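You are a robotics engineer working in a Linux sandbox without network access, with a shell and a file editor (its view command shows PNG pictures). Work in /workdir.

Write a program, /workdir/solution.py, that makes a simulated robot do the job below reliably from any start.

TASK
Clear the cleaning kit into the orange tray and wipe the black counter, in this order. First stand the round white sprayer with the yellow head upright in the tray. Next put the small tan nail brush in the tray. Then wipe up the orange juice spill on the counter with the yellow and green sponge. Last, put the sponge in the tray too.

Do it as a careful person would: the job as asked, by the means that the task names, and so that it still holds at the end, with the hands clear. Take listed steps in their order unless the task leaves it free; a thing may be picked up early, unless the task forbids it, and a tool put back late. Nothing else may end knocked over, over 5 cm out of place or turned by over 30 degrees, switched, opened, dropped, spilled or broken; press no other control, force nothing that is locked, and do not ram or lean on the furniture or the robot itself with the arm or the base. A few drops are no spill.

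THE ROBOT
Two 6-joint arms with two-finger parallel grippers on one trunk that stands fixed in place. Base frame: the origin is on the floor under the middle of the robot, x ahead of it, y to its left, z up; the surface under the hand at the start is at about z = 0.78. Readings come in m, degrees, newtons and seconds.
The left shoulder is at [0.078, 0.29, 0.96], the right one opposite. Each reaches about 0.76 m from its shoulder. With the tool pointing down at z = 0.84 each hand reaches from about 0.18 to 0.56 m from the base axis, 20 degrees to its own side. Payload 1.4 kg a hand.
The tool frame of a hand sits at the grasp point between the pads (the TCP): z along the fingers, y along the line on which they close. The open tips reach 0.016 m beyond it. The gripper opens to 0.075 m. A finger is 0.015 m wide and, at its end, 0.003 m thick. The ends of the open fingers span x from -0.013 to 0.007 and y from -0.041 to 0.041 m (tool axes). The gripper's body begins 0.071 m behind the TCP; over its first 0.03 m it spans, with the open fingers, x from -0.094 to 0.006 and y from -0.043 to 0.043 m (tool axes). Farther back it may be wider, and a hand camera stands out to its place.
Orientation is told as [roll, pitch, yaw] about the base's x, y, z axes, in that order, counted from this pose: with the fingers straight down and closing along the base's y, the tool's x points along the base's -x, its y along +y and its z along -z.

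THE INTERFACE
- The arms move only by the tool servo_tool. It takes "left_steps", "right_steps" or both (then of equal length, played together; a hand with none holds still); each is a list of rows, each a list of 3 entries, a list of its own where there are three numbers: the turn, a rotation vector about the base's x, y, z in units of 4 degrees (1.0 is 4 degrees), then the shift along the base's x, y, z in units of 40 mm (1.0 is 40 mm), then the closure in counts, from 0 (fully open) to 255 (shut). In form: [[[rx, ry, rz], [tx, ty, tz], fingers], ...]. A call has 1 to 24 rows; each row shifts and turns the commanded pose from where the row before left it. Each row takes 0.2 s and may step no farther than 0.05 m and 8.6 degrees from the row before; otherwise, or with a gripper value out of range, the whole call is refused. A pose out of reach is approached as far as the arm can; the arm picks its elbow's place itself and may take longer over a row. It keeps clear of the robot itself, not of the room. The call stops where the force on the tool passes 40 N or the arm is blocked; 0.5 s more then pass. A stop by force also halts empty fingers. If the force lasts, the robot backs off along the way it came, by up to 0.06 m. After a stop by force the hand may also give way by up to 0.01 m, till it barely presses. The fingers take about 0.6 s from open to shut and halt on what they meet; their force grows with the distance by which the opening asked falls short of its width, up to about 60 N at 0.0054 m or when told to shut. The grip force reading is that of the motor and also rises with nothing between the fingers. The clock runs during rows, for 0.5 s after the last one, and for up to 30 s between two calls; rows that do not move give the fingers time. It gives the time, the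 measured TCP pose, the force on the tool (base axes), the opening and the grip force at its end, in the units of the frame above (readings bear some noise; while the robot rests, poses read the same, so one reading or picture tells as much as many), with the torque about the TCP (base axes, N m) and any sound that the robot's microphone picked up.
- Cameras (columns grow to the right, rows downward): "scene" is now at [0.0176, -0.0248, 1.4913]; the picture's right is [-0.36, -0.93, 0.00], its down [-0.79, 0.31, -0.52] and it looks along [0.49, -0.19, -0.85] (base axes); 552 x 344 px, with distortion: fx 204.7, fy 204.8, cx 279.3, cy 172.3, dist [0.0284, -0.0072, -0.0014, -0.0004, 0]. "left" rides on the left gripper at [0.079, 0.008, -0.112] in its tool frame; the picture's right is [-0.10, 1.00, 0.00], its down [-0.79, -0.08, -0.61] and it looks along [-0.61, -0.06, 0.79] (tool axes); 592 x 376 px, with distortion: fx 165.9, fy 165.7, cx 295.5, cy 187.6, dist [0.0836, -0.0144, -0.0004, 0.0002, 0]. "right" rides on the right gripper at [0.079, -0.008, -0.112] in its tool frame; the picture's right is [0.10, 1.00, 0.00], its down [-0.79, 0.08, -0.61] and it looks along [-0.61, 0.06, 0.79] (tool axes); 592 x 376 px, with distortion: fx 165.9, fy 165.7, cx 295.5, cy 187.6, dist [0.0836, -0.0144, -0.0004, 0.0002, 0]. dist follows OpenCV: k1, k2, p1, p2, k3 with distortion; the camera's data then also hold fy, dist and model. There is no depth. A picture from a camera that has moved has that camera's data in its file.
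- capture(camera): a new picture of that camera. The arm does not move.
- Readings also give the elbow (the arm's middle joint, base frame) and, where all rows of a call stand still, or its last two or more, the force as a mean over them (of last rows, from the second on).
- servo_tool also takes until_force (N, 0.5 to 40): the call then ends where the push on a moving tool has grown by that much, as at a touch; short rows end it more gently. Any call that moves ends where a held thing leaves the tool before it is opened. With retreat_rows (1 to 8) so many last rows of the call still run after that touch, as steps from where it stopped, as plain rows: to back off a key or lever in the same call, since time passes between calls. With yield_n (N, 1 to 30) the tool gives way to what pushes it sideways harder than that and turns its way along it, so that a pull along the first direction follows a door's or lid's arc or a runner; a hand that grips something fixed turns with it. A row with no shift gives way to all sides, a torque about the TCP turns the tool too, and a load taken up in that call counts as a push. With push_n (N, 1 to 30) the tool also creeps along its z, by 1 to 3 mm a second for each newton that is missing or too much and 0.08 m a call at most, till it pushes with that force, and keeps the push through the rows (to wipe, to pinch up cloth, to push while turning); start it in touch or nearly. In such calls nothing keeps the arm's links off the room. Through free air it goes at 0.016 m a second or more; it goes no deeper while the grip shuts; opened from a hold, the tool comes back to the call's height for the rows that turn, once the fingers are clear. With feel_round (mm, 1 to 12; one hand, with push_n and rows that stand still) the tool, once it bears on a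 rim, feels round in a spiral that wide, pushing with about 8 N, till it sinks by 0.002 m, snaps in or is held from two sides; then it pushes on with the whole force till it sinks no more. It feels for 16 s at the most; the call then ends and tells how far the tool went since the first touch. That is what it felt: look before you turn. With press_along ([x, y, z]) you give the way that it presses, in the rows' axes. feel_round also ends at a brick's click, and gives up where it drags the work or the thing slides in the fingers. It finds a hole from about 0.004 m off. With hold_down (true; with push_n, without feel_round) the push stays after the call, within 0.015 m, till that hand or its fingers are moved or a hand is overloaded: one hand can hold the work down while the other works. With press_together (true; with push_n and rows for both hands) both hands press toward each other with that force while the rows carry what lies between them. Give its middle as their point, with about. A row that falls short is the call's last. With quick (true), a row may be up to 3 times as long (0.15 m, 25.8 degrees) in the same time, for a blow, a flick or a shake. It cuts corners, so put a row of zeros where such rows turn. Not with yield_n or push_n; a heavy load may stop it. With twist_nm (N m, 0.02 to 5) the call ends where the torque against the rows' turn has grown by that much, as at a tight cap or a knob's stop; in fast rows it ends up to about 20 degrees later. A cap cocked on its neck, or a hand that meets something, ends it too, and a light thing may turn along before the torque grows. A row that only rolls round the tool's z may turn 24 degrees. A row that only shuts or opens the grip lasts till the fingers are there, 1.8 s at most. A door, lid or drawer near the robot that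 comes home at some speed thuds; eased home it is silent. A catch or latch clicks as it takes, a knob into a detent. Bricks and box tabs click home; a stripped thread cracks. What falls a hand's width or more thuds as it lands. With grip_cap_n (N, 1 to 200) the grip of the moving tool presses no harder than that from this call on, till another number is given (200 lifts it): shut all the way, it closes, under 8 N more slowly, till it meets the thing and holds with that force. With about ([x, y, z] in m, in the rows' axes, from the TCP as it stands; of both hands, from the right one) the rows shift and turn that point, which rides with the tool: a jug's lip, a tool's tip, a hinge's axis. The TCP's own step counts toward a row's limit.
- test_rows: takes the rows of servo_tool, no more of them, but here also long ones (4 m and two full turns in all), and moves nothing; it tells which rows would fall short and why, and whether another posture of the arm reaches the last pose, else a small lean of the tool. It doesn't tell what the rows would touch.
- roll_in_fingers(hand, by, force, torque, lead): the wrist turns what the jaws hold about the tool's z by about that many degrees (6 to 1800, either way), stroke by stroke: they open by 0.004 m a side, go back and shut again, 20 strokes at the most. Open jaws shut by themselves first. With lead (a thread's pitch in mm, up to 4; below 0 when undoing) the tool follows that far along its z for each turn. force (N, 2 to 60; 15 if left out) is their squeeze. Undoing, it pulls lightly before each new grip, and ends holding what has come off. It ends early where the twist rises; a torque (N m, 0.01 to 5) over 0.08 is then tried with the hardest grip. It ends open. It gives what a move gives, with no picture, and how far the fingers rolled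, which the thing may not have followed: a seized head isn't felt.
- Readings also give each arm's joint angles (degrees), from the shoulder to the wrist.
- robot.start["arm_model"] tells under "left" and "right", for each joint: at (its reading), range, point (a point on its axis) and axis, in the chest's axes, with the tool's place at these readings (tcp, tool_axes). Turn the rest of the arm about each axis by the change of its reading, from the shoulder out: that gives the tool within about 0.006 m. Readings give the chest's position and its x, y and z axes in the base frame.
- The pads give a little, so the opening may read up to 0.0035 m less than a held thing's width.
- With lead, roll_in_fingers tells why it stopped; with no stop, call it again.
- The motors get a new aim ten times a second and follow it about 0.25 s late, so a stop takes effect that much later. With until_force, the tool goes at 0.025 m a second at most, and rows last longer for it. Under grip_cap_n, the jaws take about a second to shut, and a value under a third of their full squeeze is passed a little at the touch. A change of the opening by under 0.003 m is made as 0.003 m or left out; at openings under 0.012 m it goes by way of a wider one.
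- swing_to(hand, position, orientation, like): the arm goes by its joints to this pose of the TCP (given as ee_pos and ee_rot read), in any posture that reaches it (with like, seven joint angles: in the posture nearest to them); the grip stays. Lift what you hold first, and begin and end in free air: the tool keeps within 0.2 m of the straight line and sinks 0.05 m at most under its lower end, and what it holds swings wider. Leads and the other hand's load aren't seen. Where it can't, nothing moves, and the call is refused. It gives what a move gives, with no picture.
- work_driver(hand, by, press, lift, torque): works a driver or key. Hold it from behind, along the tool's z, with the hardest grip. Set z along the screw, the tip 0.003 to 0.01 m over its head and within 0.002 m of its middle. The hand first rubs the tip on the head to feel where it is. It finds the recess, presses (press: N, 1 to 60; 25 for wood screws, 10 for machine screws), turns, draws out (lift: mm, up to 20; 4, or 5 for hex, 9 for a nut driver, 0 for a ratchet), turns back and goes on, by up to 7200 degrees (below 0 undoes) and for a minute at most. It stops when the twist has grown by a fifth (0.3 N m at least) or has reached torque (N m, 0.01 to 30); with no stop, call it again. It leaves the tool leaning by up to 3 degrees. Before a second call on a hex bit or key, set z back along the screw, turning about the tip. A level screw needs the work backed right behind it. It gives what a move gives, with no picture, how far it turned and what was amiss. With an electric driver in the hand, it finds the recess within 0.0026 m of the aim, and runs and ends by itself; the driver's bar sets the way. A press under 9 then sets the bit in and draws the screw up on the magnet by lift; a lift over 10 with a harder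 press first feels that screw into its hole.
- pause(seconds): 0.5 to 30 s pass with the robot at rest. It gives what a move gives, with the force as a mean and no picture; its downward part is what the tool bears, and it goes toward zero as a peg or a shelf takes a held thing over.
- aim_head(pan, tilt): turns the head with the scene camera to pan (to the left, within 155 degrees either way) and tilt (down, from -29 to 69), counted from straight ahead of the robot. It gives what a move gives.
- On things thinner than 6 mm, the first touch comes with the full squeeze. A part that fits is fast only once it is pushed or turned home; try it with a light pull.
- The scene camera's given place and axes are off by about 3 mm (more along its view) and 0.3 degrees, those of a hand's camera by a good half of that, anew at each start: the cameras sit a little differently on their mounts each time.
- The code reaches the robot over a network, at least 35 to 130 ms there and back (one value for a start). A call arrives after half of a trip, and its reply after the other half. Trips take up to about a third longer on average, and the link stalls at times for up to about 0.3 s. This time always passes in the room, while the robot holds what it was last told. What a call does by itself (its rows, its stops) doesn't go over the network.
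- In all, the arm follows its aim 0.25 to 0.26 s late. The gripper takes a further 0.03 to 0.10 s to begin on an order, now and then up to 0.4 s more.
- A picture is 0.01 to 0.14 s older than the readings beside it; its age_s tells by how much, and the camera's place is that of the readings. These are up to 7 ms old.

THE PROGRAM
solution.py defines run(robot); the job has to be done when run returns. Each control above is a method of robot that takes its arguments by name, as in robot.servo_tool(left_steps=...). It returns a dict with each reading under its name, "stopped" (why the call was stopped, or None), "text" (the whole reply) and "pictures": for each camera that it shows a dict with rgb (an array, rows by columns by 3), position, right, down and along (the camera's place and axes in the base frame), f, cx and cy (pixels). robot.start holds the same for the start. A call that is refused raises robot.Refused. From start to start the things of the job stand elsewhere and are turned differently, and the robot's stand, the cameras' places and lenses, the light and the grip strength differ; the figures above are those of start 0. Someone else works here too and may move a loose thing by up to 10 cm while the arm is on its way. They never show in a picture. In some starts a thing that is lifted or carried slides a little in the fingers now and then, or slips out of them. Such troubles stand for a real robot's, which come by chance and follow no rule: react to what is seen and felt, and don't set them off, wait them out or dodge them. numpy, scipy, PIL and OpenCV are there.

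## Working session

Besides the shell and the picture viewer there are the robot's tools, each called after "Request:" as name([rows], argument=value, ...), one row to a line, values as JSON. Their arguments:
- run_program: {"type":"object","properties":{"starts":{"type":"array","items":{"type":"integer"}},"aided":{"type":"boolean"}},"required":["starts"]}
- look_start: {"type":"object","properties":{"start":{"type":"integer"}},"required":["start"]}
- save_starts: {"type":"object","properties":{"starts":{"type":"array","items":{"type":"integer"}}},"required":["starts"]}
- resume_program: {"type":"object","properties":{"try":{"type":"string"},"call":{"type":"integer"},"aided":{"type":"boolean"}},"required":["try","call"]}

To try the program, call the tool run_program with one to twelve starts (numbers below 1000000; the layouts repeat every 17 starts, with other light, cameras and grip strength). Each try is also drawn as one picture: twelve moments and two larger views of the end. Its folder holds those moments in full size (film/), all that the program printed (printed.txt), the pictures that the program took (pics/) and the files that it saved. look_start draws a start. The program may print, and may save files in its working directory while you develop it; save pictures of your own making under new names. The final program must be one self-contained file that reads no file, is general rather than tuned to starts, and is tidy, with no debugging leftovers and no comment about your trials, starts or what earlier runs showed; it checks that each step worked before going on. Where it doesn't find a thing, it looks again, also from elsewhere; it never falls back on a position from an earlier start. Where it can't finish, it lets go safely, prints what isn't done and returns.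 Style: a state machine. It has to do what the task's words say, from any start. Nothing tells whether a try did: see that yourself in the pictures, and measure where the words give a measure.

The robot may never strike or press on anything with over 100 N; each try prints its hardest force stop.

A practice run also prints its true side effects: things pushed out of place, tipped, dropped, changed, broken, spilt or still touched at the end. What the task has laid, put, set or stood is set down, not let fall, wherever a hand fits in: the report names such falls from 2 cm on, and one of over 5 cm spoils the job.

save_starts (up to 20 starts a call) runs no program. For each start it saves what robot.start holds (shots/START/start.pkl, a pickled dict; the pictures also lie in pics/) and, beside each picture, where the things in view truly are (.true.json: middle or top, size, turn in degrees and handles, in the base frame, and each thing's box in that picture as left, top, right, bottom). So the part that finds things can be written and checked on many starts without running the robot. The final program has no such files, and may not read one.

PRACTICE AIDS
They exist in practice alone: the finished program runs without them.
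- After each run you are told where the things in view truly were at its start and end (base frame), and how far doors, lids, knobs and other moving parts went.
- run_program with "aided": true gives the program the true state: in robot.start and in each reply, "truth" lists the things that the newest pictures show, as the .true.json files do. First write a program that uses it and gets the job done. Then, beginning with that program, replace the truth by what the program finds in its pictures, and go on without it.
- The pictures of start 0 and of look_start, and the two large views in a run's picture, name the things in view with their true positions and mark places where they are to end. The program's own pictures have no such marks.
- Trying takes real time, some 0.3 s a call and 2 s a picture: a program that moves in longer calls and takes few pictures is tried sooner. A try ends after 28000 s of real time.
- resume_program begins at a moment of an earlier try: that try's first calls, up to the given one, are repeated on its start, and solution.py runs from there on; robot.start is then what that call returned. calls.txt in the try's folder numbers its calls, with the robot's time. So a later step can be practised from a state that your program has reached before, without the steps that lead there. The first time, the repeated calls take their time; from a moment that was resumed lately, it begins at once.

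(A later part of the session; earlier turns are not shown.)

```bash
cd /workdir; python3 - <<'E'
import pickle,numpy as np
np.set_printoptions(precision=4,suppress=True,linewidth=170)
d=pickle.load(open('shots/0/start.pkl','rb'))
print(d.keys())
for h in ('left','right'):
    m=d['arm_model'][h]
    for k,v in m.items(): print(h,k,np.array(v) if not isinstance(v,str) else v)
d=pickle.load(open('shots/5/start.pkl','rb'))
print(d['chest position'],d['chest axes'])
m=d['arm_model']['left']
for k,v in m.items(): print(k,np.array(v) if not isinstance(v,str) else v)
print(d['pictures']['scene'].keys())
E
cat dev/base0.py; cat dev/t12.py; cat dev/cam.py; cat shots/0/*/*scene.true.json 2>/dev/null | head -c 5000; ls shots/0 shots/0/*
```

```text
dict_keys(['stopped', 'text', 'time_s', 'left_ee_pos', 'left_ee_rot', 'left_wrist_force', 'left_wrist_torque', 'left_opening', 'left_grip_force', 'left_joint angles', 'left_elbow', 'right_ee_pos', 'right_ee_rot', 'right_wrist_force', 'right_wrist_torque', 'right_opening', 'right_grip_force', 'right_joint angles', 'right_elbow', 'chest position', 'chest axes', 'head pan, tilt', 'pictures', 'arm_model'])
left at [28.71 11.52  0.   88.54 79.72 89.52 28.56]
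left range [[-148.  173.]
 [ -88.  118.]
 [   0.    0.]
 [   2.  175.]
 [ -88.   88.]
 [   2.  178.]
 [-118.  118.]]
left point [[ 0.06    0.3    -0.0409]
 [ 0.0775  0.2904  0.    ]
 [ 0.0775  0.2904  0.    ]
 [ 0.1238  0.265   0.2587]
 [ 0.3445  0.1441  0.275 ]
 [ 0.3795  0.125   0.2011]
 [ 0.3448  0.1437  0.1657]]
left axis [[ 0.      0.     -1.    ]
 [ 0.4804  0.8771  0.    ]
 [ 0.      0.      0.    ]
 [ 0.4804  0.8771  0.    ]
 [ 0.4804  0.8771  0.    ]
 [ 0.8771 -0.4804  0.0039]
 [ 0.0006  0.0092  1.    ]]
left slides [False False False False False False False]
left tcp [0.3007 0.1426 0.0347]
left tool_axes [[-1.      0.0026  0.0006]
 [ 0.0026  1.     -0.0092]
 [-0.0006 -0.0092 -1.    ]]
right at [31.51 16.52  0.   82.35 81.09 89.72 31.37]
right range [[-148.  173.]
 [ -88.  118.]
 [   0.    0.]
 [   2.  175.]
 [ -88.   88.]
 [   2.  178.]
 [-118.  118.]]
right point [[ 0.06   -0.3    -0.0409]
 [ 0.077  -0.2895  0.    ]
 [ 0.077  -0.2895  0.    ]
 [ 0.141  -0.2503  0.2531]
 [ 0.3553 -0.1189  0.2746]
 [ 0.389  -0.0983  0.2006]
 [ 0.3553 -0.1188  0.1653]]
right axis [[ 0.      0.      1.    ]
 [-0.5227  0.8525  0.    ]
 [ 0.      0.      0.    ]
 [-0.5227  0.8525  0.    ]
 [-0.5227  0.8525  0.    ]
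 [-0.8525 -0.5227 -0.0006]
 [-0.0021  0.0046 -1.    ]]
right slides [False False False False False False False]
right tcp [ 0.311  -0.1183  0.0344]
right tool_axes [[-1.     -0.0024  0.0021]
 [-0.0024  1.      0.0046]
 [-0.0021  0.0046 -1.    ]]
[-0.0001, -0.0001, 0.9602] [[1.0, 0.0, 0.0], [0.0, 1.0, 0.0], [0.0, 0.0, 1.0]]
at [30.94 15.42  0.   83.7  80.73 89.64 30.69]
range [[-148.  173.]
 [ -88.  118.]
 [   0.    0.]
 [   2.  175.]
 [ -88.   88.]
 [   2.  178.]
 [-118.  118.]]
point [[ 0.06    0.3    -0.0409]
 [ 0.0771  0.2897  0.    ]
 [ 0.0771  0.2897  0.    ]
 [ 0.1374  0.2536  0.2545]
 [ 0.353   0.1243  0.2749]
 [ 0.3871  0.104   0.201 ]
 [ 0.3532  0.124   0.1656]]
axis [[ 0.      0.     -1.    ]
 [ 0.5141  0.8577  0.    ]
 [ 0.      0.      0.    ]
 [ 0.5141  0.8577  0.    ]
 [ 0.5141  0.8577  0.    ]
 [ 0.8577 -0.5141  0.0026]
 [ 0.0009  0.0067  1.    ]]
slides [False False False False False False False]
tcp [0.309  0.1233 0.0346]
tool_axes [[-1.      0.0043  0.0009]
 [ 0.0043  1.     -0.0067]
 [-0.0009 -0.0067 -1.    ]]
dict_keys(['position', 'right', 'down', 'along', 'f', 'cx', 'cy', 'fy', 'dist', 'model', 'age_s', 'rgb'])
import numpy as np, pickle, time
from scipy.spatial.transform import Rotation as Rot
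R0=np.diag([-1.,1,-1])
def rpy2R(r): return Rot.from_euler('xyz',r,degrees=True).as_matrix()@R0
def rv(v): return Rot.from_rotvec(v).as_matrix()
class Arm:
    def __init__(s,start,h):
        m=start['arm_model'][h]
        s.at=np.array(m['at']); s.rng=np.array(m['range']); s.pt=np.array(m['point']); s.ax=np.array(m['axis'])
        s.tcp=np.array(m['tcp']); s.T=np.array(m['tool_axes']).T
        s.c=np.array(start['chest position']); s.C=np.array(start['chest axes']).T
        s.idx=[0,1,3,4,5,6]
    def fk(s,q,pts=False):
        R=np.eye(3); t=np.zeros(3); P=[];A=[]
        for i in s.idx:
            P.append(s.c+s.C@(R@s.pt[i]+t)); A.append(s.C@R@s.ax[i])
            Ri=Rot.from_rotvec(s.ax[i]/np.linalg.norm(s.ax[i])*np.radians(q[i]-s.at[i])).as_matrix()
            t=t+R@(s.pt[i]-Ri@s.pt[i]); R=R@Ri
        p=s.c+s.C@(R@s.tcp+t); Rt=s.C@R@s.T
        return (p,Rt,np.array(P),np.array(A)) if pts else (p,Rt)
    def ik(s,p,R,q0=None):
        q=np.array(s.at if q0 is None else q0,float)
        for it in range(60):
            pp,RR,P,A=s.fk(q,True)
            e=np.r_[p-pp,0.2*Rot.from_matrix(R@RR.T).as_rotvec()]
            if np.linalg.norm(e)<2e-4: break
            J=np.vstack([np.cross(A,pp-P).T,0.2*A.T])
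            dq=J.T@np.linalg.solve(J@J.T+1e-4*np.eye(6),e)
            dq*=min(1,0.4/np.abs(dq).max())
            q[s.idx]+=np.degrees(dq); q=np.clip(q,s.rng[:,0],s.rng[:,1])
        return q,np.linalg.norm(e)
class Bot:
    def __init__(s,robot):
        s.robot=robot; s.last=robot.start; s.log=[('start',robot.start)]
        s.arm={h:Arm(robot.start,h) for h in('left','right')}
        s.q={h:np.array(s.last[h+'_joint angles'],float) for h in s.arm}
        s.cmd={h:(np.array(s.last[h+'_ee_pos']),rpy2R(s.last[h+'_ee_rot'])) for h in s.arm}
        s.g={h:0 for h in s.arm}
    def go(s,h,p,R,g=None,cap=(),joint=True,step=.03,**kw):
        if np.ndim(R)==1: R=rpy2R(R)
        p=np.array(p,float); A=s.arm[h]
        if g is not None: s.g[h]=g
        q,e=A.ik(p,R,s.q[h])
        if e>1e-3: print('UNREACHABLE',h,p,q.round(),e); return None
        p0,Ra=s.cmd[h]; dr=Rot.from_matrix(R@Ra.T).as_rotvec()
        n=int(max(1,np.ceil(np.linalg.norm(p-p0)/step),np.ceil(np.degrees(np.linalg.norm(dr))/6),np.ceil(abs(q-s.q[h]).max()/7) if joint else 1))
        rows=[]; pa,Rb=p0,Ra
        for k in range(1,n+1):
            pb,Rc=A.fk(s.q[h]+(q-s.q[h])*k/n) if joint else (p0+(p-p0)*k/n,rv(dr*k/n)@Ra)
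            rows.append([list(np.degrees(Rot.from_matrix(Rc@Rb.T).as_rotvec())/4),list((pb-pa)/.04),s.g[h]]); pa,Rb=pb,Rc
        s.cmd[h]=(pa,Rb); s.q[h]=q
        for i in range(0,n,24):
            r=s.robot.servo_tool(**{h+'_steps':rows[i:i+24]},**kw)
        s.last=r
        extra=[l for l in r['text'].split('\n') if not any(l.startswith(k) for k in('time_s','left_','right_','chest','head')) and 'joints allow' not in l]
        print(h,p.round(3),'t',r['time_s'],'err',np.round((np.array(r[h+'_ee_pos'])-p)*1000,1),np.degrees(Rot.from_matrix(rpy2R(r[h+'_ee_rot'])@R.T).as_rotvec()).round(1),'F',r[h+'_wrist_force'],r[h+'_opening'],r[h+'_grip_force'],r['stopped'],extra)
        for c in cap: s.cap(c)
        return r
    def cap(s,c):
        q=s.robot.capture(camera=c); s.log.append(('cap',c,s.last,q)); return q
    def save(s): pickle.dump(s.log,open('log.pkl','wb'))
import sys; sys.path.insert(0,'dev')
from per import *
np.set_printoptions(precision=1,suppress=True,linewidth=170)
names='tr tin tz0 tz1 bL bW bLt bWt br  br_ bin bz1 bz0 bL_ bW_ sL sW sz'.split()
p0=np.array([20,2,832,836,232,169,256,193,15, 12,3,810,798,95,36, 90,60,812.])
def slab(L,W,r,z): return place(rrect(L/1e3,W/1e3,r/1e3,5),[0,0],0,z/1e3)
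def shapes(p):
    tr,tin,tz0,tz1,bL,bW,bLt,bWt,br,br_,bin_,bz1,bz0,bL_,bW_,sL,sW,sz=p
    rim=np.vstack([slab(276,213,tr,tz0),slab(276,213,tr,tz1),slab(276-2*tin,213-2*tin,tr-tin,838)])
    body=np.vstack([slab(bL,bW,br,780.5),slab(bLt,bWt,br,832)])
    brush=np.vstack([slab(bL_,bW_,br_,bz0),slab(bL_,bW_,br_,bz1),slab(bL_-2*bin_,bW_-2*bin_,br_-bin_,814)])
    sp=np.vstack([slab(sL,sW,3,sz),slab(sL,sW,3,781)])
    return {'tray':[rim,body],'brush':[brush],'sponge':[sp]}
obs=[]
for run in ['runs/002_start8','runs/003_start9']+[f'shots/{s}' for s in range(17)]:
    s=int(run.replace('start','/').split('/')[-1]); th=truth(s%17)
    ps={'tray':(*th['orange tray']['centre'][:2],th['orange tray']['yaw']),'brush':(*th['nail brush']['centre'][:2],th['nail brush']['yaw']),'sponge':(*th['sponge']['centre'][:2],sponge_yaw(th['sponge']))}
    for h in ['left','right']:
        if run.startswith('shots'):
            if h=='right': continue
            r=pickle.load(open(run+'/start.pkl','rb')); Vs=[View(r['pictures'][h],(np.array(r[h+'_ee_pos']),rpy2R(r[h+'_ee_rot'])))]
        elif '002' in run:
            Vs=[]
            for e in pickle.load(open(run+'/log.pkl','rb')):
                if e[0]=='go': r=e[4]
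                elif e[1]==h: Vs.append(View(e[2]['pictures'][h],(np.array(r[h+'_ee_pos']),rpy2R(r[h+'_ee_rot']))))
        else: Vs=[V for V in views(run,h) if V.i not in(4,5,6,10,12,14,16)]
        for V in Vs:
            V.ps=ps; V.items=[]; S=shapes(p0); V.tag=(run,h)
            for k,m in [('tray',V.mask('tray')),('brush',V.mask('tan')),('sponge',V.mask('green')|V.mask('yellow'))]:
                if h=='right' and k!='tray': continue
                best=None
                for b in V.blobs(m,150)[:1 if k=='tray' else 4]:
                    r=V.outline(b)
                    if len(r)>30:
                        g=np.median(abs(gap(at(S[k][0],*ps[k]),V.eye,r)))
                        if g<.1 and(best is None or g<best[0]): best=(g,r)
                if best: V.items.append((k,best[1][::2]))
            if V.items and V.items[0][0]=='tray': obs.append(V)
def res(V,x,S):
    Q=rv(np.radians(x[:3])); e=V.tool[0]+Q@(V.eye-V.tool[0])+x[3:]/1000
    return np.concatenate([np.min([gap(at(M,*V.ps[k]),e,r@Q.T) for M in S[k]],0) for k,r in V.items])*V.f
p=p0.copy(); S=shapes(p); sig=np.array([3,3,3,8,8,8.])
for V in obs: V.x,r,_=fit(lambda x:res(V,x,S),np.zeros(6),sig,scales=(20,8,3,1)); V.ok=np.mean(abs(r)<1.5)
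obs=[V for V in obs if V.ok>.55]; print(len(obs))
for it in range(8):
    S=shapes(p); Sd=[shapes(p+e*.05) for e in np.eye(len(p))]; H=np.eye(len(p))/25; g=(p-p0)/25; med=[]
    for V in obs:
        V.x,r,_=fit(lambda x:res(V,x,S),np.zeros(6),sig,scales=(1,),start=V.x)
        w=1/(1+r**2)**2; A=np.stack([(res(V,V.x,s)-r)/.05 for s in Sd],1); B=np.stack([(res(V,V.x+e*.01,S)-r)/.01 for e in np.eye(6)],1)
        Hb=B.T@(B*w[:,None])+np.diag(2/sig**2); C=A.T@(B*w[:,None])
        H+=A.T@(A*w[:,None])-C@np.linalg.solve(Hb,C.T); g+=A.T@(w*r); med.append(np.median(abs(r)))
    p=p-np.linalg.solve(H,g); print(np.mean(med).round(3),p)
print(dict(zip(names,p.round(1).tolist())))
for V in obs:
    if 'runs' in V.tag[0]: print(V.tag[0][-6:],V.tag[1],(V.tool[0]*100).round(),V.x,[k for k,_ in V.items])
import pickle, json, numpy as np, cv2
from scipy.spatial.transform import Rotation as Rot
class Cam:
    def __init__(s,p):
        s.rgb=p.get('rgb'); s.p=np.array(p['position'],float)
        R=np.array([p['right'],p['down'],p['along']],float).T
        u,_,v=np.linalg.svd(R); s.R=u@v
        s.K=np.array([[p['f'],0,p['cx']],[0,p.get('fy',p['f']),p['cy']],[0,0,1.]]); s.d=np.array(p.get('dist',[0]*5),float)
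    def proj(s,X):
        X=np.asarray(X,float); c=(X-s.p)@s.R
        x=c[...,0]/c[...,2]; y=c[...,1]/c[...,2]; r=x*x+y*y; k1,k2,p1,p2,k3=s.d
        g=1+k1*r+k2*r*r+k3*r**3
        u=x*g+2*p1*x*y+p2*(r+2*x*x); v=y*g+p1*(r+2*y*y)+2*p2*x*y
        return np.stack([s.K[0,0]*u+s.K[0,2],s.K[1,1]*v+s.K[1,2]],-1)
    def ray(s,uv):
        n=cv2.undistortPointsIter(np.asarray(uv,float).reshape(-1,1,2),s.K,s.d,None,None,(3,30,1e-6)).reshape(-1,2)
        return np.c_[n,np.ones(len(n))]@s.R.T
    def plane(s,uv,z):
        r=s.ray(uv); return s.p+r*((z-s.p[2])/r[:,2])[:,None]
def truth(s):
    th={}
    for c in ['scene','left','right']:
        for t in json.load(open(f'/workdir/shots/{s}/pics/000_{c}.true.json'))['things']:
            th.setdefault(t['name'],t)
    return th
def rrect(L,W,r,n=8):
    P=[]
    for k,(sx,sy) in enumerate([(1,1),(-1,1),(-1,-1),(1,-1)]):
        a=np.linspace(0,np.pi/2,n)+k*np.pi/2
        P.append(np.c_[sx*(L/2-r)+r*np.cos(a),sy*(W/2-r)+r*np.sin(a)])
    return np.vstack(P)
def place(P,c,yaw,z):
    a=np.radians(yaw); R=np.array([[np.cos(a),-np.sin(a)],[np.sin(a),np.cos(a)]])
    return np.c_[P@R.T+np.array(c[:2]),np.full(len(P),z)]
{"time_s": 0.0, "things": [{"name": "water sprayer", "centre": [0.46, -0.27, 0.851], "size": [0.088, 0.086, 0.143], "yaw": -90.0, "tilt": 0, "foot_top_z": [0.78, 0.923], "box": [289, 138, 307, 164]}, {"name": "tray", "top": [0.443, -0.057, 0.784], "size": [0.224, 0.161], "yaw": 4.0}, {"name": "nail brush", "centre": [0.44, 0.14, 0.797], "size": [0.095, 0.036, 0.034], "yaw": -15.0, "tilt": 0, "foot_top_z": [0.78, 0.814], "box": [190, 179, 203, 204]}, {"name": "sponge", "centre": [0.664, 0.201, 0.796], "corners": [[0.718, 0.201, 0.797], [0.643, 0.251, 0.809], [0.61, 0.201, 0.783], [0.685, 0.151, 0.783]], "top_z": 0.812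, "box": [161, 140, 186, 158]}, {"name": "red trigger", "centre": [0.46, -0.231, 0.924], "handles": [[0.46, -0.227, 0.912]], "moves": "turns", "axis": [-1.0, 0.0, 0.0], "pivot": [0.46, -0.239, 0.953], "now": -0.0, "shut_open": [0.0, 20.0]}, {"name": "yellow spray head", "centre": [0.46, -0.254, 0.88], "size": [0.083, 0.032, 0.181], "yaw": -90.0, "tilt": 0, "foot_top_z": [0.789, 0.97], "box": [282, 125, 305, 149]}, {"name": "orange tray", "centre": [0.443, -0.057, 0.809], "size": [0.276, 0.213, 0.058], "yaw": 4.0, "tilt": 0, "foot_top_z": [0.78, 0.838], "box": [211, 143, 285, 211]}, {"name": "checked cloth", "centre": [0.678, -0.184, 0.792], "corners": [[0.74, -0.256, 0.79], [0.738, -0.108, 0.796], [0.601, -0.095, 0.781], [0.606, -0.281, 0.781]], "top_z": 0.821, "own_corners": [[0.725, -0.123, 0.781], [0.601, -0.095, 0.781], [0.606, -0.281, 0.781], [0.718, -0.243, 0.781]], "lies_open": 0.52, "box": [239, 118, 280, 136]}]}shots/0/start.pkl

shots/0:
pics
start.pkl

shots/0/pics:
000_left.json
000_left.png
000_left.true.json
000_right.json
000_right.png
000_right.true.json
000_scene.json
000_scene.png
000_scene.true.json
```

View /workdir/runs/003_start9/film.png

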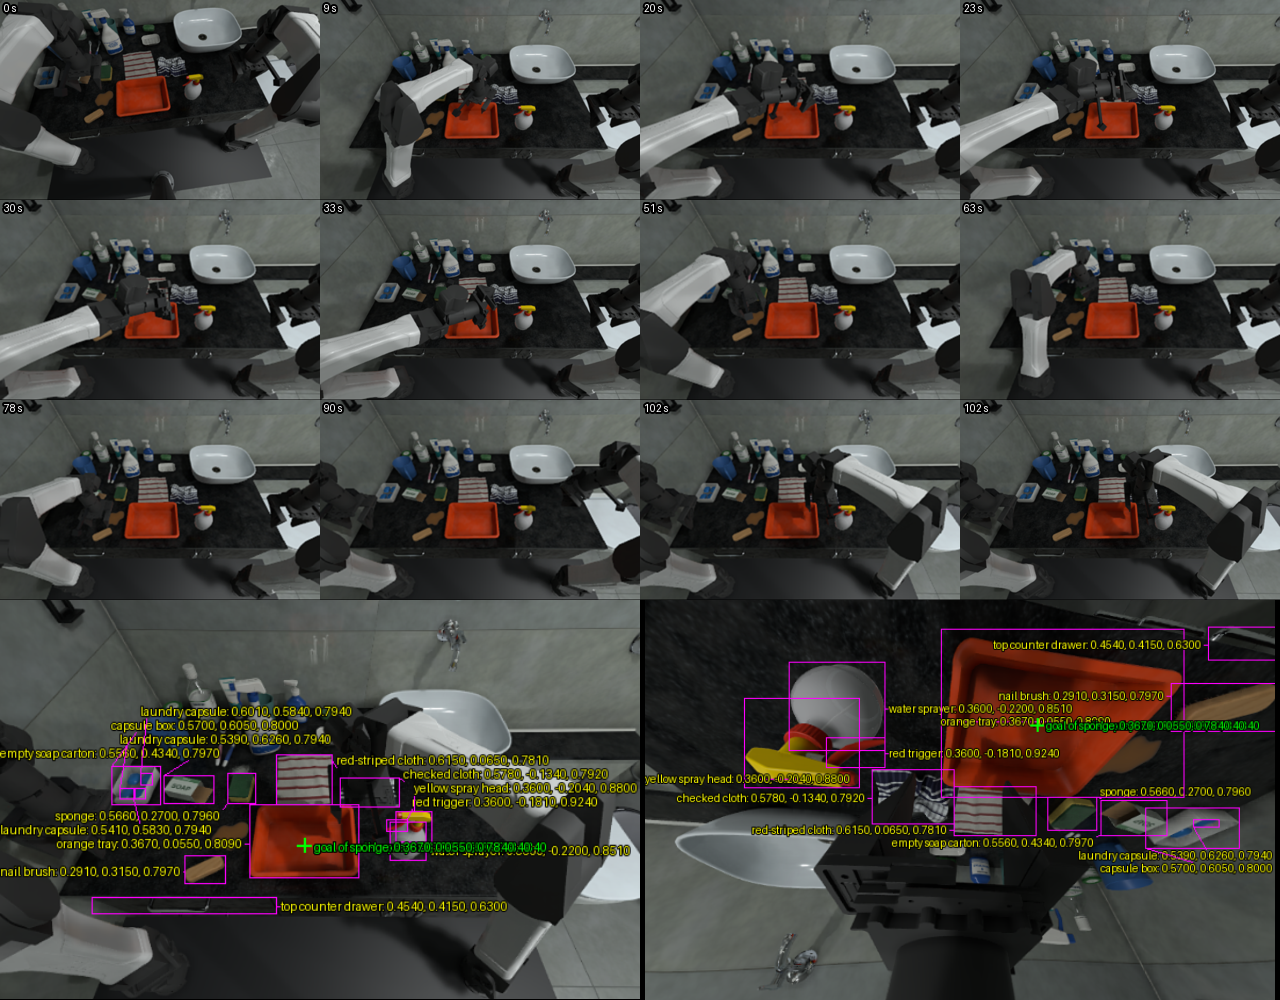

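```bash
cd /workdir; cat dev/t13.py; cat dev/t7.py; cat dev/t8.py; sed -n 1,200p dev/per.py | tail -25; time python3 dev/t13.py
```

```text
import sys; sys.path.insert(0,'dev')
from per import *
run='runs/003_start9'
Rr={V.i:V for V in views(run,'right')}; L={V.i:V for V in views(run,'left')}
X={36:[0.3,-1.9,3.9,0.5,4.1,1.2],37:[-0.6,-1.3,3.8,1.1,5.,2.2],41:[1.9,-0.9,3.5,-7.1,7.7,-2.3],34:[1,-4,2.4,2,0,-1],35:[0.1,-3.9,2.9,2.3,-1.6,0.5],27:[1.3,0.9,-0.1,-0.6,3.8,-2.7]}
ims=[]
for i,pl in [(37,'yz'),(36,'yz'),(41,'yz'),(41,'xy'),(36,'xy'),(34,'xy'),(34,'xz'),(27,'xz')]:
    V=Rr[i] if i>31 else L[i]; x=np.array(X[i]); Q=rv(np.radians(x[:3])); import copy; V=copy.copy(V); V.eye=V.tool[0]+Q@(V.eye-V.tool[0])+x[3:]/1000; V.R=Q@V.R
    a,b=np.meshgrid(np.arange(-.08,.08,1/3000),np.arange(.2,-.01,-1/3000))
    P={'yz':np.stack([a*0,a+.01,b],-1),'xz':np.stack([a,a*0,b],-1),'xy':np.stack([a,b-.09,a*0+.186],-1)}[pl]+[.36,-.22,.78]
    u=V.proj(P).astype(np.float32); im=cv2.remap(V.rgb[:,:,::-1],u[...,0],u[...,1],cv2.INTER_CUBIC); im=(255*np.clip(im/200.,0,1)**.7).astype(np.uint8)
    for k in range(0,480,30):
        for l in range(0,630,30): cv2.circle(im,(k,l),1,(0,255,0),-1)
    cv2.circle(im,{'yz':(210,600),'xz':(240,600),'xy':(240,330)}[pl],5,(255,255,0),1)
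    cv2.putText(im,f'{i} {pl} {(V.eye-[.36,-.22,.78]).round(2)}',(5,20),0,.6,(0,255,255),2); ims.append(im[:630,:480])
cv2.imwrite('viz/a.png',np.vstack([np.hstack(ims[:4]),np.hstack(ims[4:])]))
import sys; sys.path.insert(0,'dev')
from cam import *
from kin import rpy2R
log=pickle.load(open('runs/003_start9/log.pkl','rb'))
ims=[]
for i,e in enumerate(log):
    if e[0]!='cap': continue
    if e[1]=='scene' and 6<i<19:
        C=Cam(e[3]['pictures']['scene']); r=e[2]; p=np.array(r['left_ee_pos']); R=rpy2R(r['left_ee_rot'])
        # resample on the plane through the tool axis that faces the camera
        v=C.p-(p-0.1*R[:,2]); vt=R.T@v; print(i,vt/np.linalg.norm(vt))
        ax=0 if abs(vt[1])>abs(vt[0]) else 1
        a,z=np.meshgrid(np.arange(-.14,.14,.0005),np.arange(-.24,.04,.0005))
        T=np.zeros(a.shape+(3,)); T[...,ax]=a; T[...,2]=z
        if ax==1: T[...,0]=-.044*np.clip(-z/.07,0,1)*0
        u=C.proj(p+T@R.T).astype(np.float32)
        im=cv2.remap(C.rgb[:,:,::-1],u[...,0],u[...,1],cv2.INTER_CUBIC); im=(255*np.clip(im/160.,0,1)**.7).astype(np.uint8)
        for k in range(0,560,40):
            for l in range(0,560,40): cv2.circle(im,(k,l),1,(0,255,0),-1)
        cv2.circle(im,(280,480),4,(255,255,0),1); cv2.putText(im,f'{i} '+'xy'[ax],(5,20),0,.7,(0,255,255),2)
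        ims.append(im)
while len(ims)<6: ims.append(ims[0]*0)
cv2.imwrite('viz/a.png',np.vstack([np.hstack(ims[:3]),np.hstack(ims[3:6])]))
ims=[(255*np.clip(cv2.resize(log[i][3]['pictures']['left']['rgb'][140:376,150:470,::-1],None,fx=3,fy=3,interpolation=cv2.INTER_CUBIC)/160.,0,1)**.7).astype(np.uint8) for i in (2,4,5,6)]
cv2.imwrite('viz/b.png',np.vstack([np.hstack(ims[:2]),np.hstack(ims[2:])]))
print([(i,e[1]) for i,e in enumerate(log) if e[0]=='cap'])
print([log[i][2]['left_opening'] for i in (2,4,5,6)])
import sys; sys.path.insert(0,'dev')
from cam import *
from kin import rpy2R
np.set_printoptions(precision=4,suppress=True,linewidth=150)
log=pickle.load(open('runs/003_start9/log.pkl','rb'))
e=log[2]; C=Cam(e[3]['pictures']['left']); p=np.array(e[2]['left_ee_pos']); R=rpy2R(e[2]['left_ee_rot'])
o=R.T@(C.p-p); print(o,R.T@C.R)
def ray(u): return (C.ray((np.array(u)+.5)/3-.5+[150,140])@R)[0]
for n,a,b,s in [('ltip',(305,88),(433,75),-1),('rtip',(570,63),(437,74),1),('louter',(75,320),(300,309),-1),('linner',(190,315),(415,304),-1),('router',(848,320),(580,307),1),('r outer mid',(750,210),(530,205),1)]:
    ra,rb=ray(a),ray(b); t=np.linalg.lstsq(np.c_[ra,-rb],np.array([0,s*.0375,0]),rcond=None)[0]
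    print(n,o+ra*t[0],o+rb*t[1])
for u in [(318,120),(318,200),(315,375),(565,130),(590,290)]:
    r=ray(u); y=-.0375 if u[0]<400 else .0375; print(u,o+r*(y-o[1])/r[1])
def fit(res,x0,sig,scales=(8,3,1.,.6),noise=1.5,start=None):
    x0=np.array(x0,float); sig=np.array(sig,float); x=x0.copy() if start is None else np.array(start,float)
    for sc in scales:
        for it in range(6):
            r=res(x); J=np.stack([(res(x+e*sig*1e-2)-r)*1e2 for e in np.eye(len(x))],1)
            w=1/(1+(r/sc)**2)**2/noise**2
            H=J.T@(J*w[:,None])+np.eye(len(x))
            st=np.linalg.solve(H,-J.T@(w*r)-(x-x0)/sig); x=x+st*sig
            if abs(st).max()<.005: break
    return x,res(x),np.sqrt(np.diag(np.linalg.inv(H)))*sig
TRAY=np.vstack([place(rrect(.276,.213,.02),[0,0],0,z) for z in(.836,.831)]+[place(rrect(.232,.169,.015),[0,0],0,.78)])
BRUSH=np.vstack([place(rrect(.095,.036,.012),[0,0],0,z) for z in(.812,.8)])
SPONGE=np.vstack([place(rrect(.09,.06,.002,2),[0,0],0,z) for z in(.812,.781)])
def at(M,x,y,yaw,dz=0): return M@rv([0,0,np.radians(yaw)]).T+[x,y,dz]
def sponge_yaw(t):
    c=np.array(t['corners'])[:,:2]; e=max([c[1]-c[0],c[2]-c[1]],key=np.linalg.norm); return np.degrees(np.arctan2(e[1],e[0]))
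def views(run,h):
    log=pickle.load(open(run+'/log.pkl','rb')); out=[]
    for i,e in enumerate(log):
        if e[0]=='cap' and e[1]==h: r,pic=e[2],e[3]['pictures'][h]
        elif e[0]=='start': r,pic=e[1],e[1]['pictures'][h]
        else: continue
        V=View(pic,(np.array(r[h+'_ee_pos']),rpy2R(r[h+'_ee_rot'])),r[h+'_opening']) if h!='scene' else View(pic)
        V.r=r; V.i=i; out.append(V)
    return out
real	0m1.847s
user	0m1.377s
sys	0m0.496s
```

```bash
cd /workdir; grep -l "dq" dev/*.py; cat dev/t11.py dev/t10.py dev/t9.py
```

```text
dev/base0.py
dev/kin.py
dev/t10.py
dev/t5.py
import sys; sys.path.insert(0,'dev')
from per import *
run='runs/003_start9'
L={V.i:V for V in views(run,'left')}; Rr={V.i:V for V in views(run,'right')}
ims=[]
for V in [Rr[32],Rr[34],L[22],L[24],L[27],L[29]]:
    im=cv2.resize((255*np.clip(V.rgb[:260,:,::-1]/200.,0,1)**.7).astype(np.uint8),None,fx=1.6,fy=1.6,interpolation=cv2.INTER_CUBIC)
    for m,c in [(V.mask('tray'),(0,255,0)),(V.mask('tan'),(255,255,0)),(V.mask('green')|V.mask('yellow'),(255,0,255))]:
        for b in V.blobs(m,100)[:4]:
            for p in V.outline(b,True)[::2]: cv2.circle(im,tuple(((p+.5)*1.6-.5).round().astype(int)),0,c,-1)
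    ims.append(im)
cv2.imwrite('viz/a.png',np.vstack([np.hstack(ims[i:i+2]) for i in(0,2,4)]))
import sys; sys.path.insert(0,'dev')
from per import *
np.set_printoptions(precision=1,suppress=True,linewidth=170)
run=sys.argv[1]; s=int(run.split('start')[-1])%17
th=truth(s); d=pickle.load(open(f'shots/{s}/start.pkl','rb'))
t=th['orange tray']; X=at(TRAY,*t['centre'][:2],t['yaw'])
t=th['nail brush']; B=at(BRUSH,*t['centre'][:2],t['yaw'])
t=th['sponge']; S=at(SPONGE,*t['centre'][:2],sponge_yaw(t))
ims=[]
for h in ['left','right']:
    A=Arm(d,h); obs=[]
    for V in views(run,h):
        if V.tool[0][2]>1.07: continue
        p,R,P,Ax=A.fk(V.r[h+'_joint angles'],True); V.J=np.vstack([Ax.T,np.cross(Ax,p-P).T*np.pi/180*1000])
        V.items=[]
        for M,m in [(X,V.mask('tray')),(B,V.mask('tan')),(S,V.mask('green')|V.mask('yellow'))]:
            if h=='right' and M is not X: continue
            best=None
            for b in V.blobs(m,150)[:4]:
                r=V.outline(b)
                if len(r)>30:
                    g=np.median(abs(gap(M,V.eye,r)))
                    if g<.09 and(best is None or (g<best[0] and M is not X)): best=(g,r)
            if best: V.items.append((M,best[1][::2]))
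        if V.items: obs.append(V)
    def res(V,x):
        Q=rv(np.radians(x[:3])); e=V.tool[0]+Q@(V.eye-V.tool[0])+x[3:]/1000
        return np.concatenate([gap(M,e,r@Q.T) for M,r in V.items])*V.f
    dq,r,sd=fit(lambda x:np.concatenate([res(V,V.J@x) for V in obs]),np.zeros(6),[3]*6,scales=(20,8,3,1.5))
    print(h,'joint fit',dq,sd)
    for V in obs:
        x,r,sd=fit(lambda x:res(V,x),V.J@dq,[2,2,2,10,10,10],scales=(4,2,1,.6))
        print(V.i,(V.tool[0]*100).round(),np.array(V.r[h+'_ee_rot']).round(),len(V.items),'pred',V.J@dq,'diff',x-V.J@dq,'sd',sd,'%.2f %.2f'%(np.median(abs(r)),np.mean(abs(r)<1)))
        im=V.rgb[:,:,::-1].copy(); im[V.hidden]=im[V.hidden]//2+np.array([60,0,0],np.uint8); ims.append(im)
cv2.imwrite('viz/a.png',np.vstack([np.hstack(ims[:2]),np.hstack(ims[-2:])]))
import sys; sys.path.insert(0,'dev')
from cam import *
def hsv(C,X):
    u=C.proj(np.array(X,float)).round().astype(int)
    if not(2<u[0]<C.rgb.shape[1]-3 and 2<u[1]<C.rgb.shape[0]-3): return '-'*11
    c=np.median(C.rgb[u[1]-1:u[1]+2,u[0]-1:u[0]+2].reshape(-1,3),0).astype(np.float32)
    h,s,v=cv2.cvtColor(c[None,None]/255,cv2.COLOR_RGB2HSV)[0,0]
    return '%3d %2d %3d '%(h,min(99,s*100),v*255)
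print('   tray        brush       sponge      head        body        counter')
for s in range(34):
    d=pickle.load(open(f'shots/{s}/start.pkl','rb')); th=truth(s); C=Cam(d['pictures']['scene'])
    sp=th['water sprayer']['centre']; b=th['nail brush']['centre']; g=th['sponge']['centre']
    print('%2d'%s,'|'.join(hsv(C,X) for X in [th['tray']['top'],b[:2]+[.814],g[:2]+[.812],[sp[0],sp[1]+.01,.965],sp,[sp[0]+.08,sp[1]-.15,.78]]),np.round(sp,2),np.round(b,2),np.round(g,2),C.K[0,0],Cam(d['pictures']['left']).K[0,0])
```

```bash
cd /workdir; python3 - <<'E'
import pickle,numpy as np
np.set_printoptions(precision=5,suppress=True,linewidth=170)
import sys; sys.path.insert(0,'dev')
from core import *
L=[]
for s in range(34):
    d=pickle.load(open(f'shots/{s}/start.pkl','rb'))
    for h in ('left','right'):
        m=d['arm_model'][h]; P=np.array(m['point']); q=np.array(m['at']); A=np.array(m['axis']); T=np.array(m['tool_axes']).T
        ang=lambda v:np.degrees(np.arctan2(np.hypot(*v[:2]),v[2]))
        W=P[5]+A[5]*((P[6]-P[5])@A[5])
        L.append([np.linalg.norm(P[3]-P[1]),np.linalg.norm(P[4]-P[3]),np.linalg.norm(W-P[4]),ang(P[3]-P[1])-q[1],ang(P[4]-P[3])-q[1]-q[3],*(T.T@(np.array(m['tcp'])-W)),*d['chest position']])
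print(np.mean(L,0),np.std(L,0))
print(d['pictures']['left']['position'],d['pictures']['left']['right'],d['left_ee_pos'],d['left_ee_rot'])
log=pickle.load(open('runs/003_start9/log.pkl','rb'))
e=log[2]; print(e[2]['text']); print(e[3]['text']); print({k:v for k,v in e[3]['pictures']['left'].items() if k!='rgb'})
E
```

```text
[  0.264     0.25224   0.07399   0.01273 -13.76089   0.044    -0.00001   0.16631  -0.00001   0.00002   0.96002] [0.00003 0.00004 0.00004 0.09583 0.01034 0.00004 0.00004 0.00005 0.00009 0.00012 0.0001 ]
[0.2526 0.2199 1.1068] [ 0.0991  0.995  -0.0103] [0.333, 0.2106, 0.9946] [-0.5, -0.1, -0.1]
time_s: 8.6
left_ee_pos: [0.3583, 0.0316, 0.9611]
left_ee_rot: [-0.2, -9.8, -30.3]
left_wrist_force: [-3.8, 3.2, -0.7]
left_wrist_torque: [0.02, 0.04, -0.06]
left_opening: 0.075
left_grip_force: 0.0
left_joint angles: [41.5, 29.9, 0.0, 70.1, 70.3, 91.7, 11.0]
left_elbow: [0.174, 0.1991, 1.1889]
right_ee_pos: [0.2511, -0.4507, 1.0146]
right_ee_rot: [-0.1, 0.6, 0.0]
right_wrist_force: [0.9, 0.3, -0.9]
right_wrist_torque: [-0.03, -0.02, -0.03]
right_opening: 0.075
right_grip_force: 0.0
right_joint angles: [-32.4, 2.3, 0.0, 94.4, 83.7, 90.4, -32.4]
right_elbow: [0.0859, -0.3163, 1.2241]
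left joints allow a turn about the tool's z of: [130.0, -110.0]
chest position: [-0.0, 0.0001, 0.9601]
chest axes: [[1.0, 0.0, 0.0], [0.0, 1.0, 0.0], [0.0, 0.0, 1.0]]
head pan, tilt: [0.0, 55.0]
taken
{'position': array([0.2789, 0.0877, 1.0584]), 'right': array([0.5859, 0.8102, 0.0148]), 'down': array([ 0.5411, -0.4048,  0.7371]), 'along': array([ 0.6032, -0.4239, -0.6756]), 'f': 165.9, 'cx': 295.5, 'cy': 187.6, 'fy': 165.7, 'dist': array([ 0.0836, -0.0144, -0.0004,  0.0002,  0.    ]), 'model': 'radial', 'age_s': 0.045}
```

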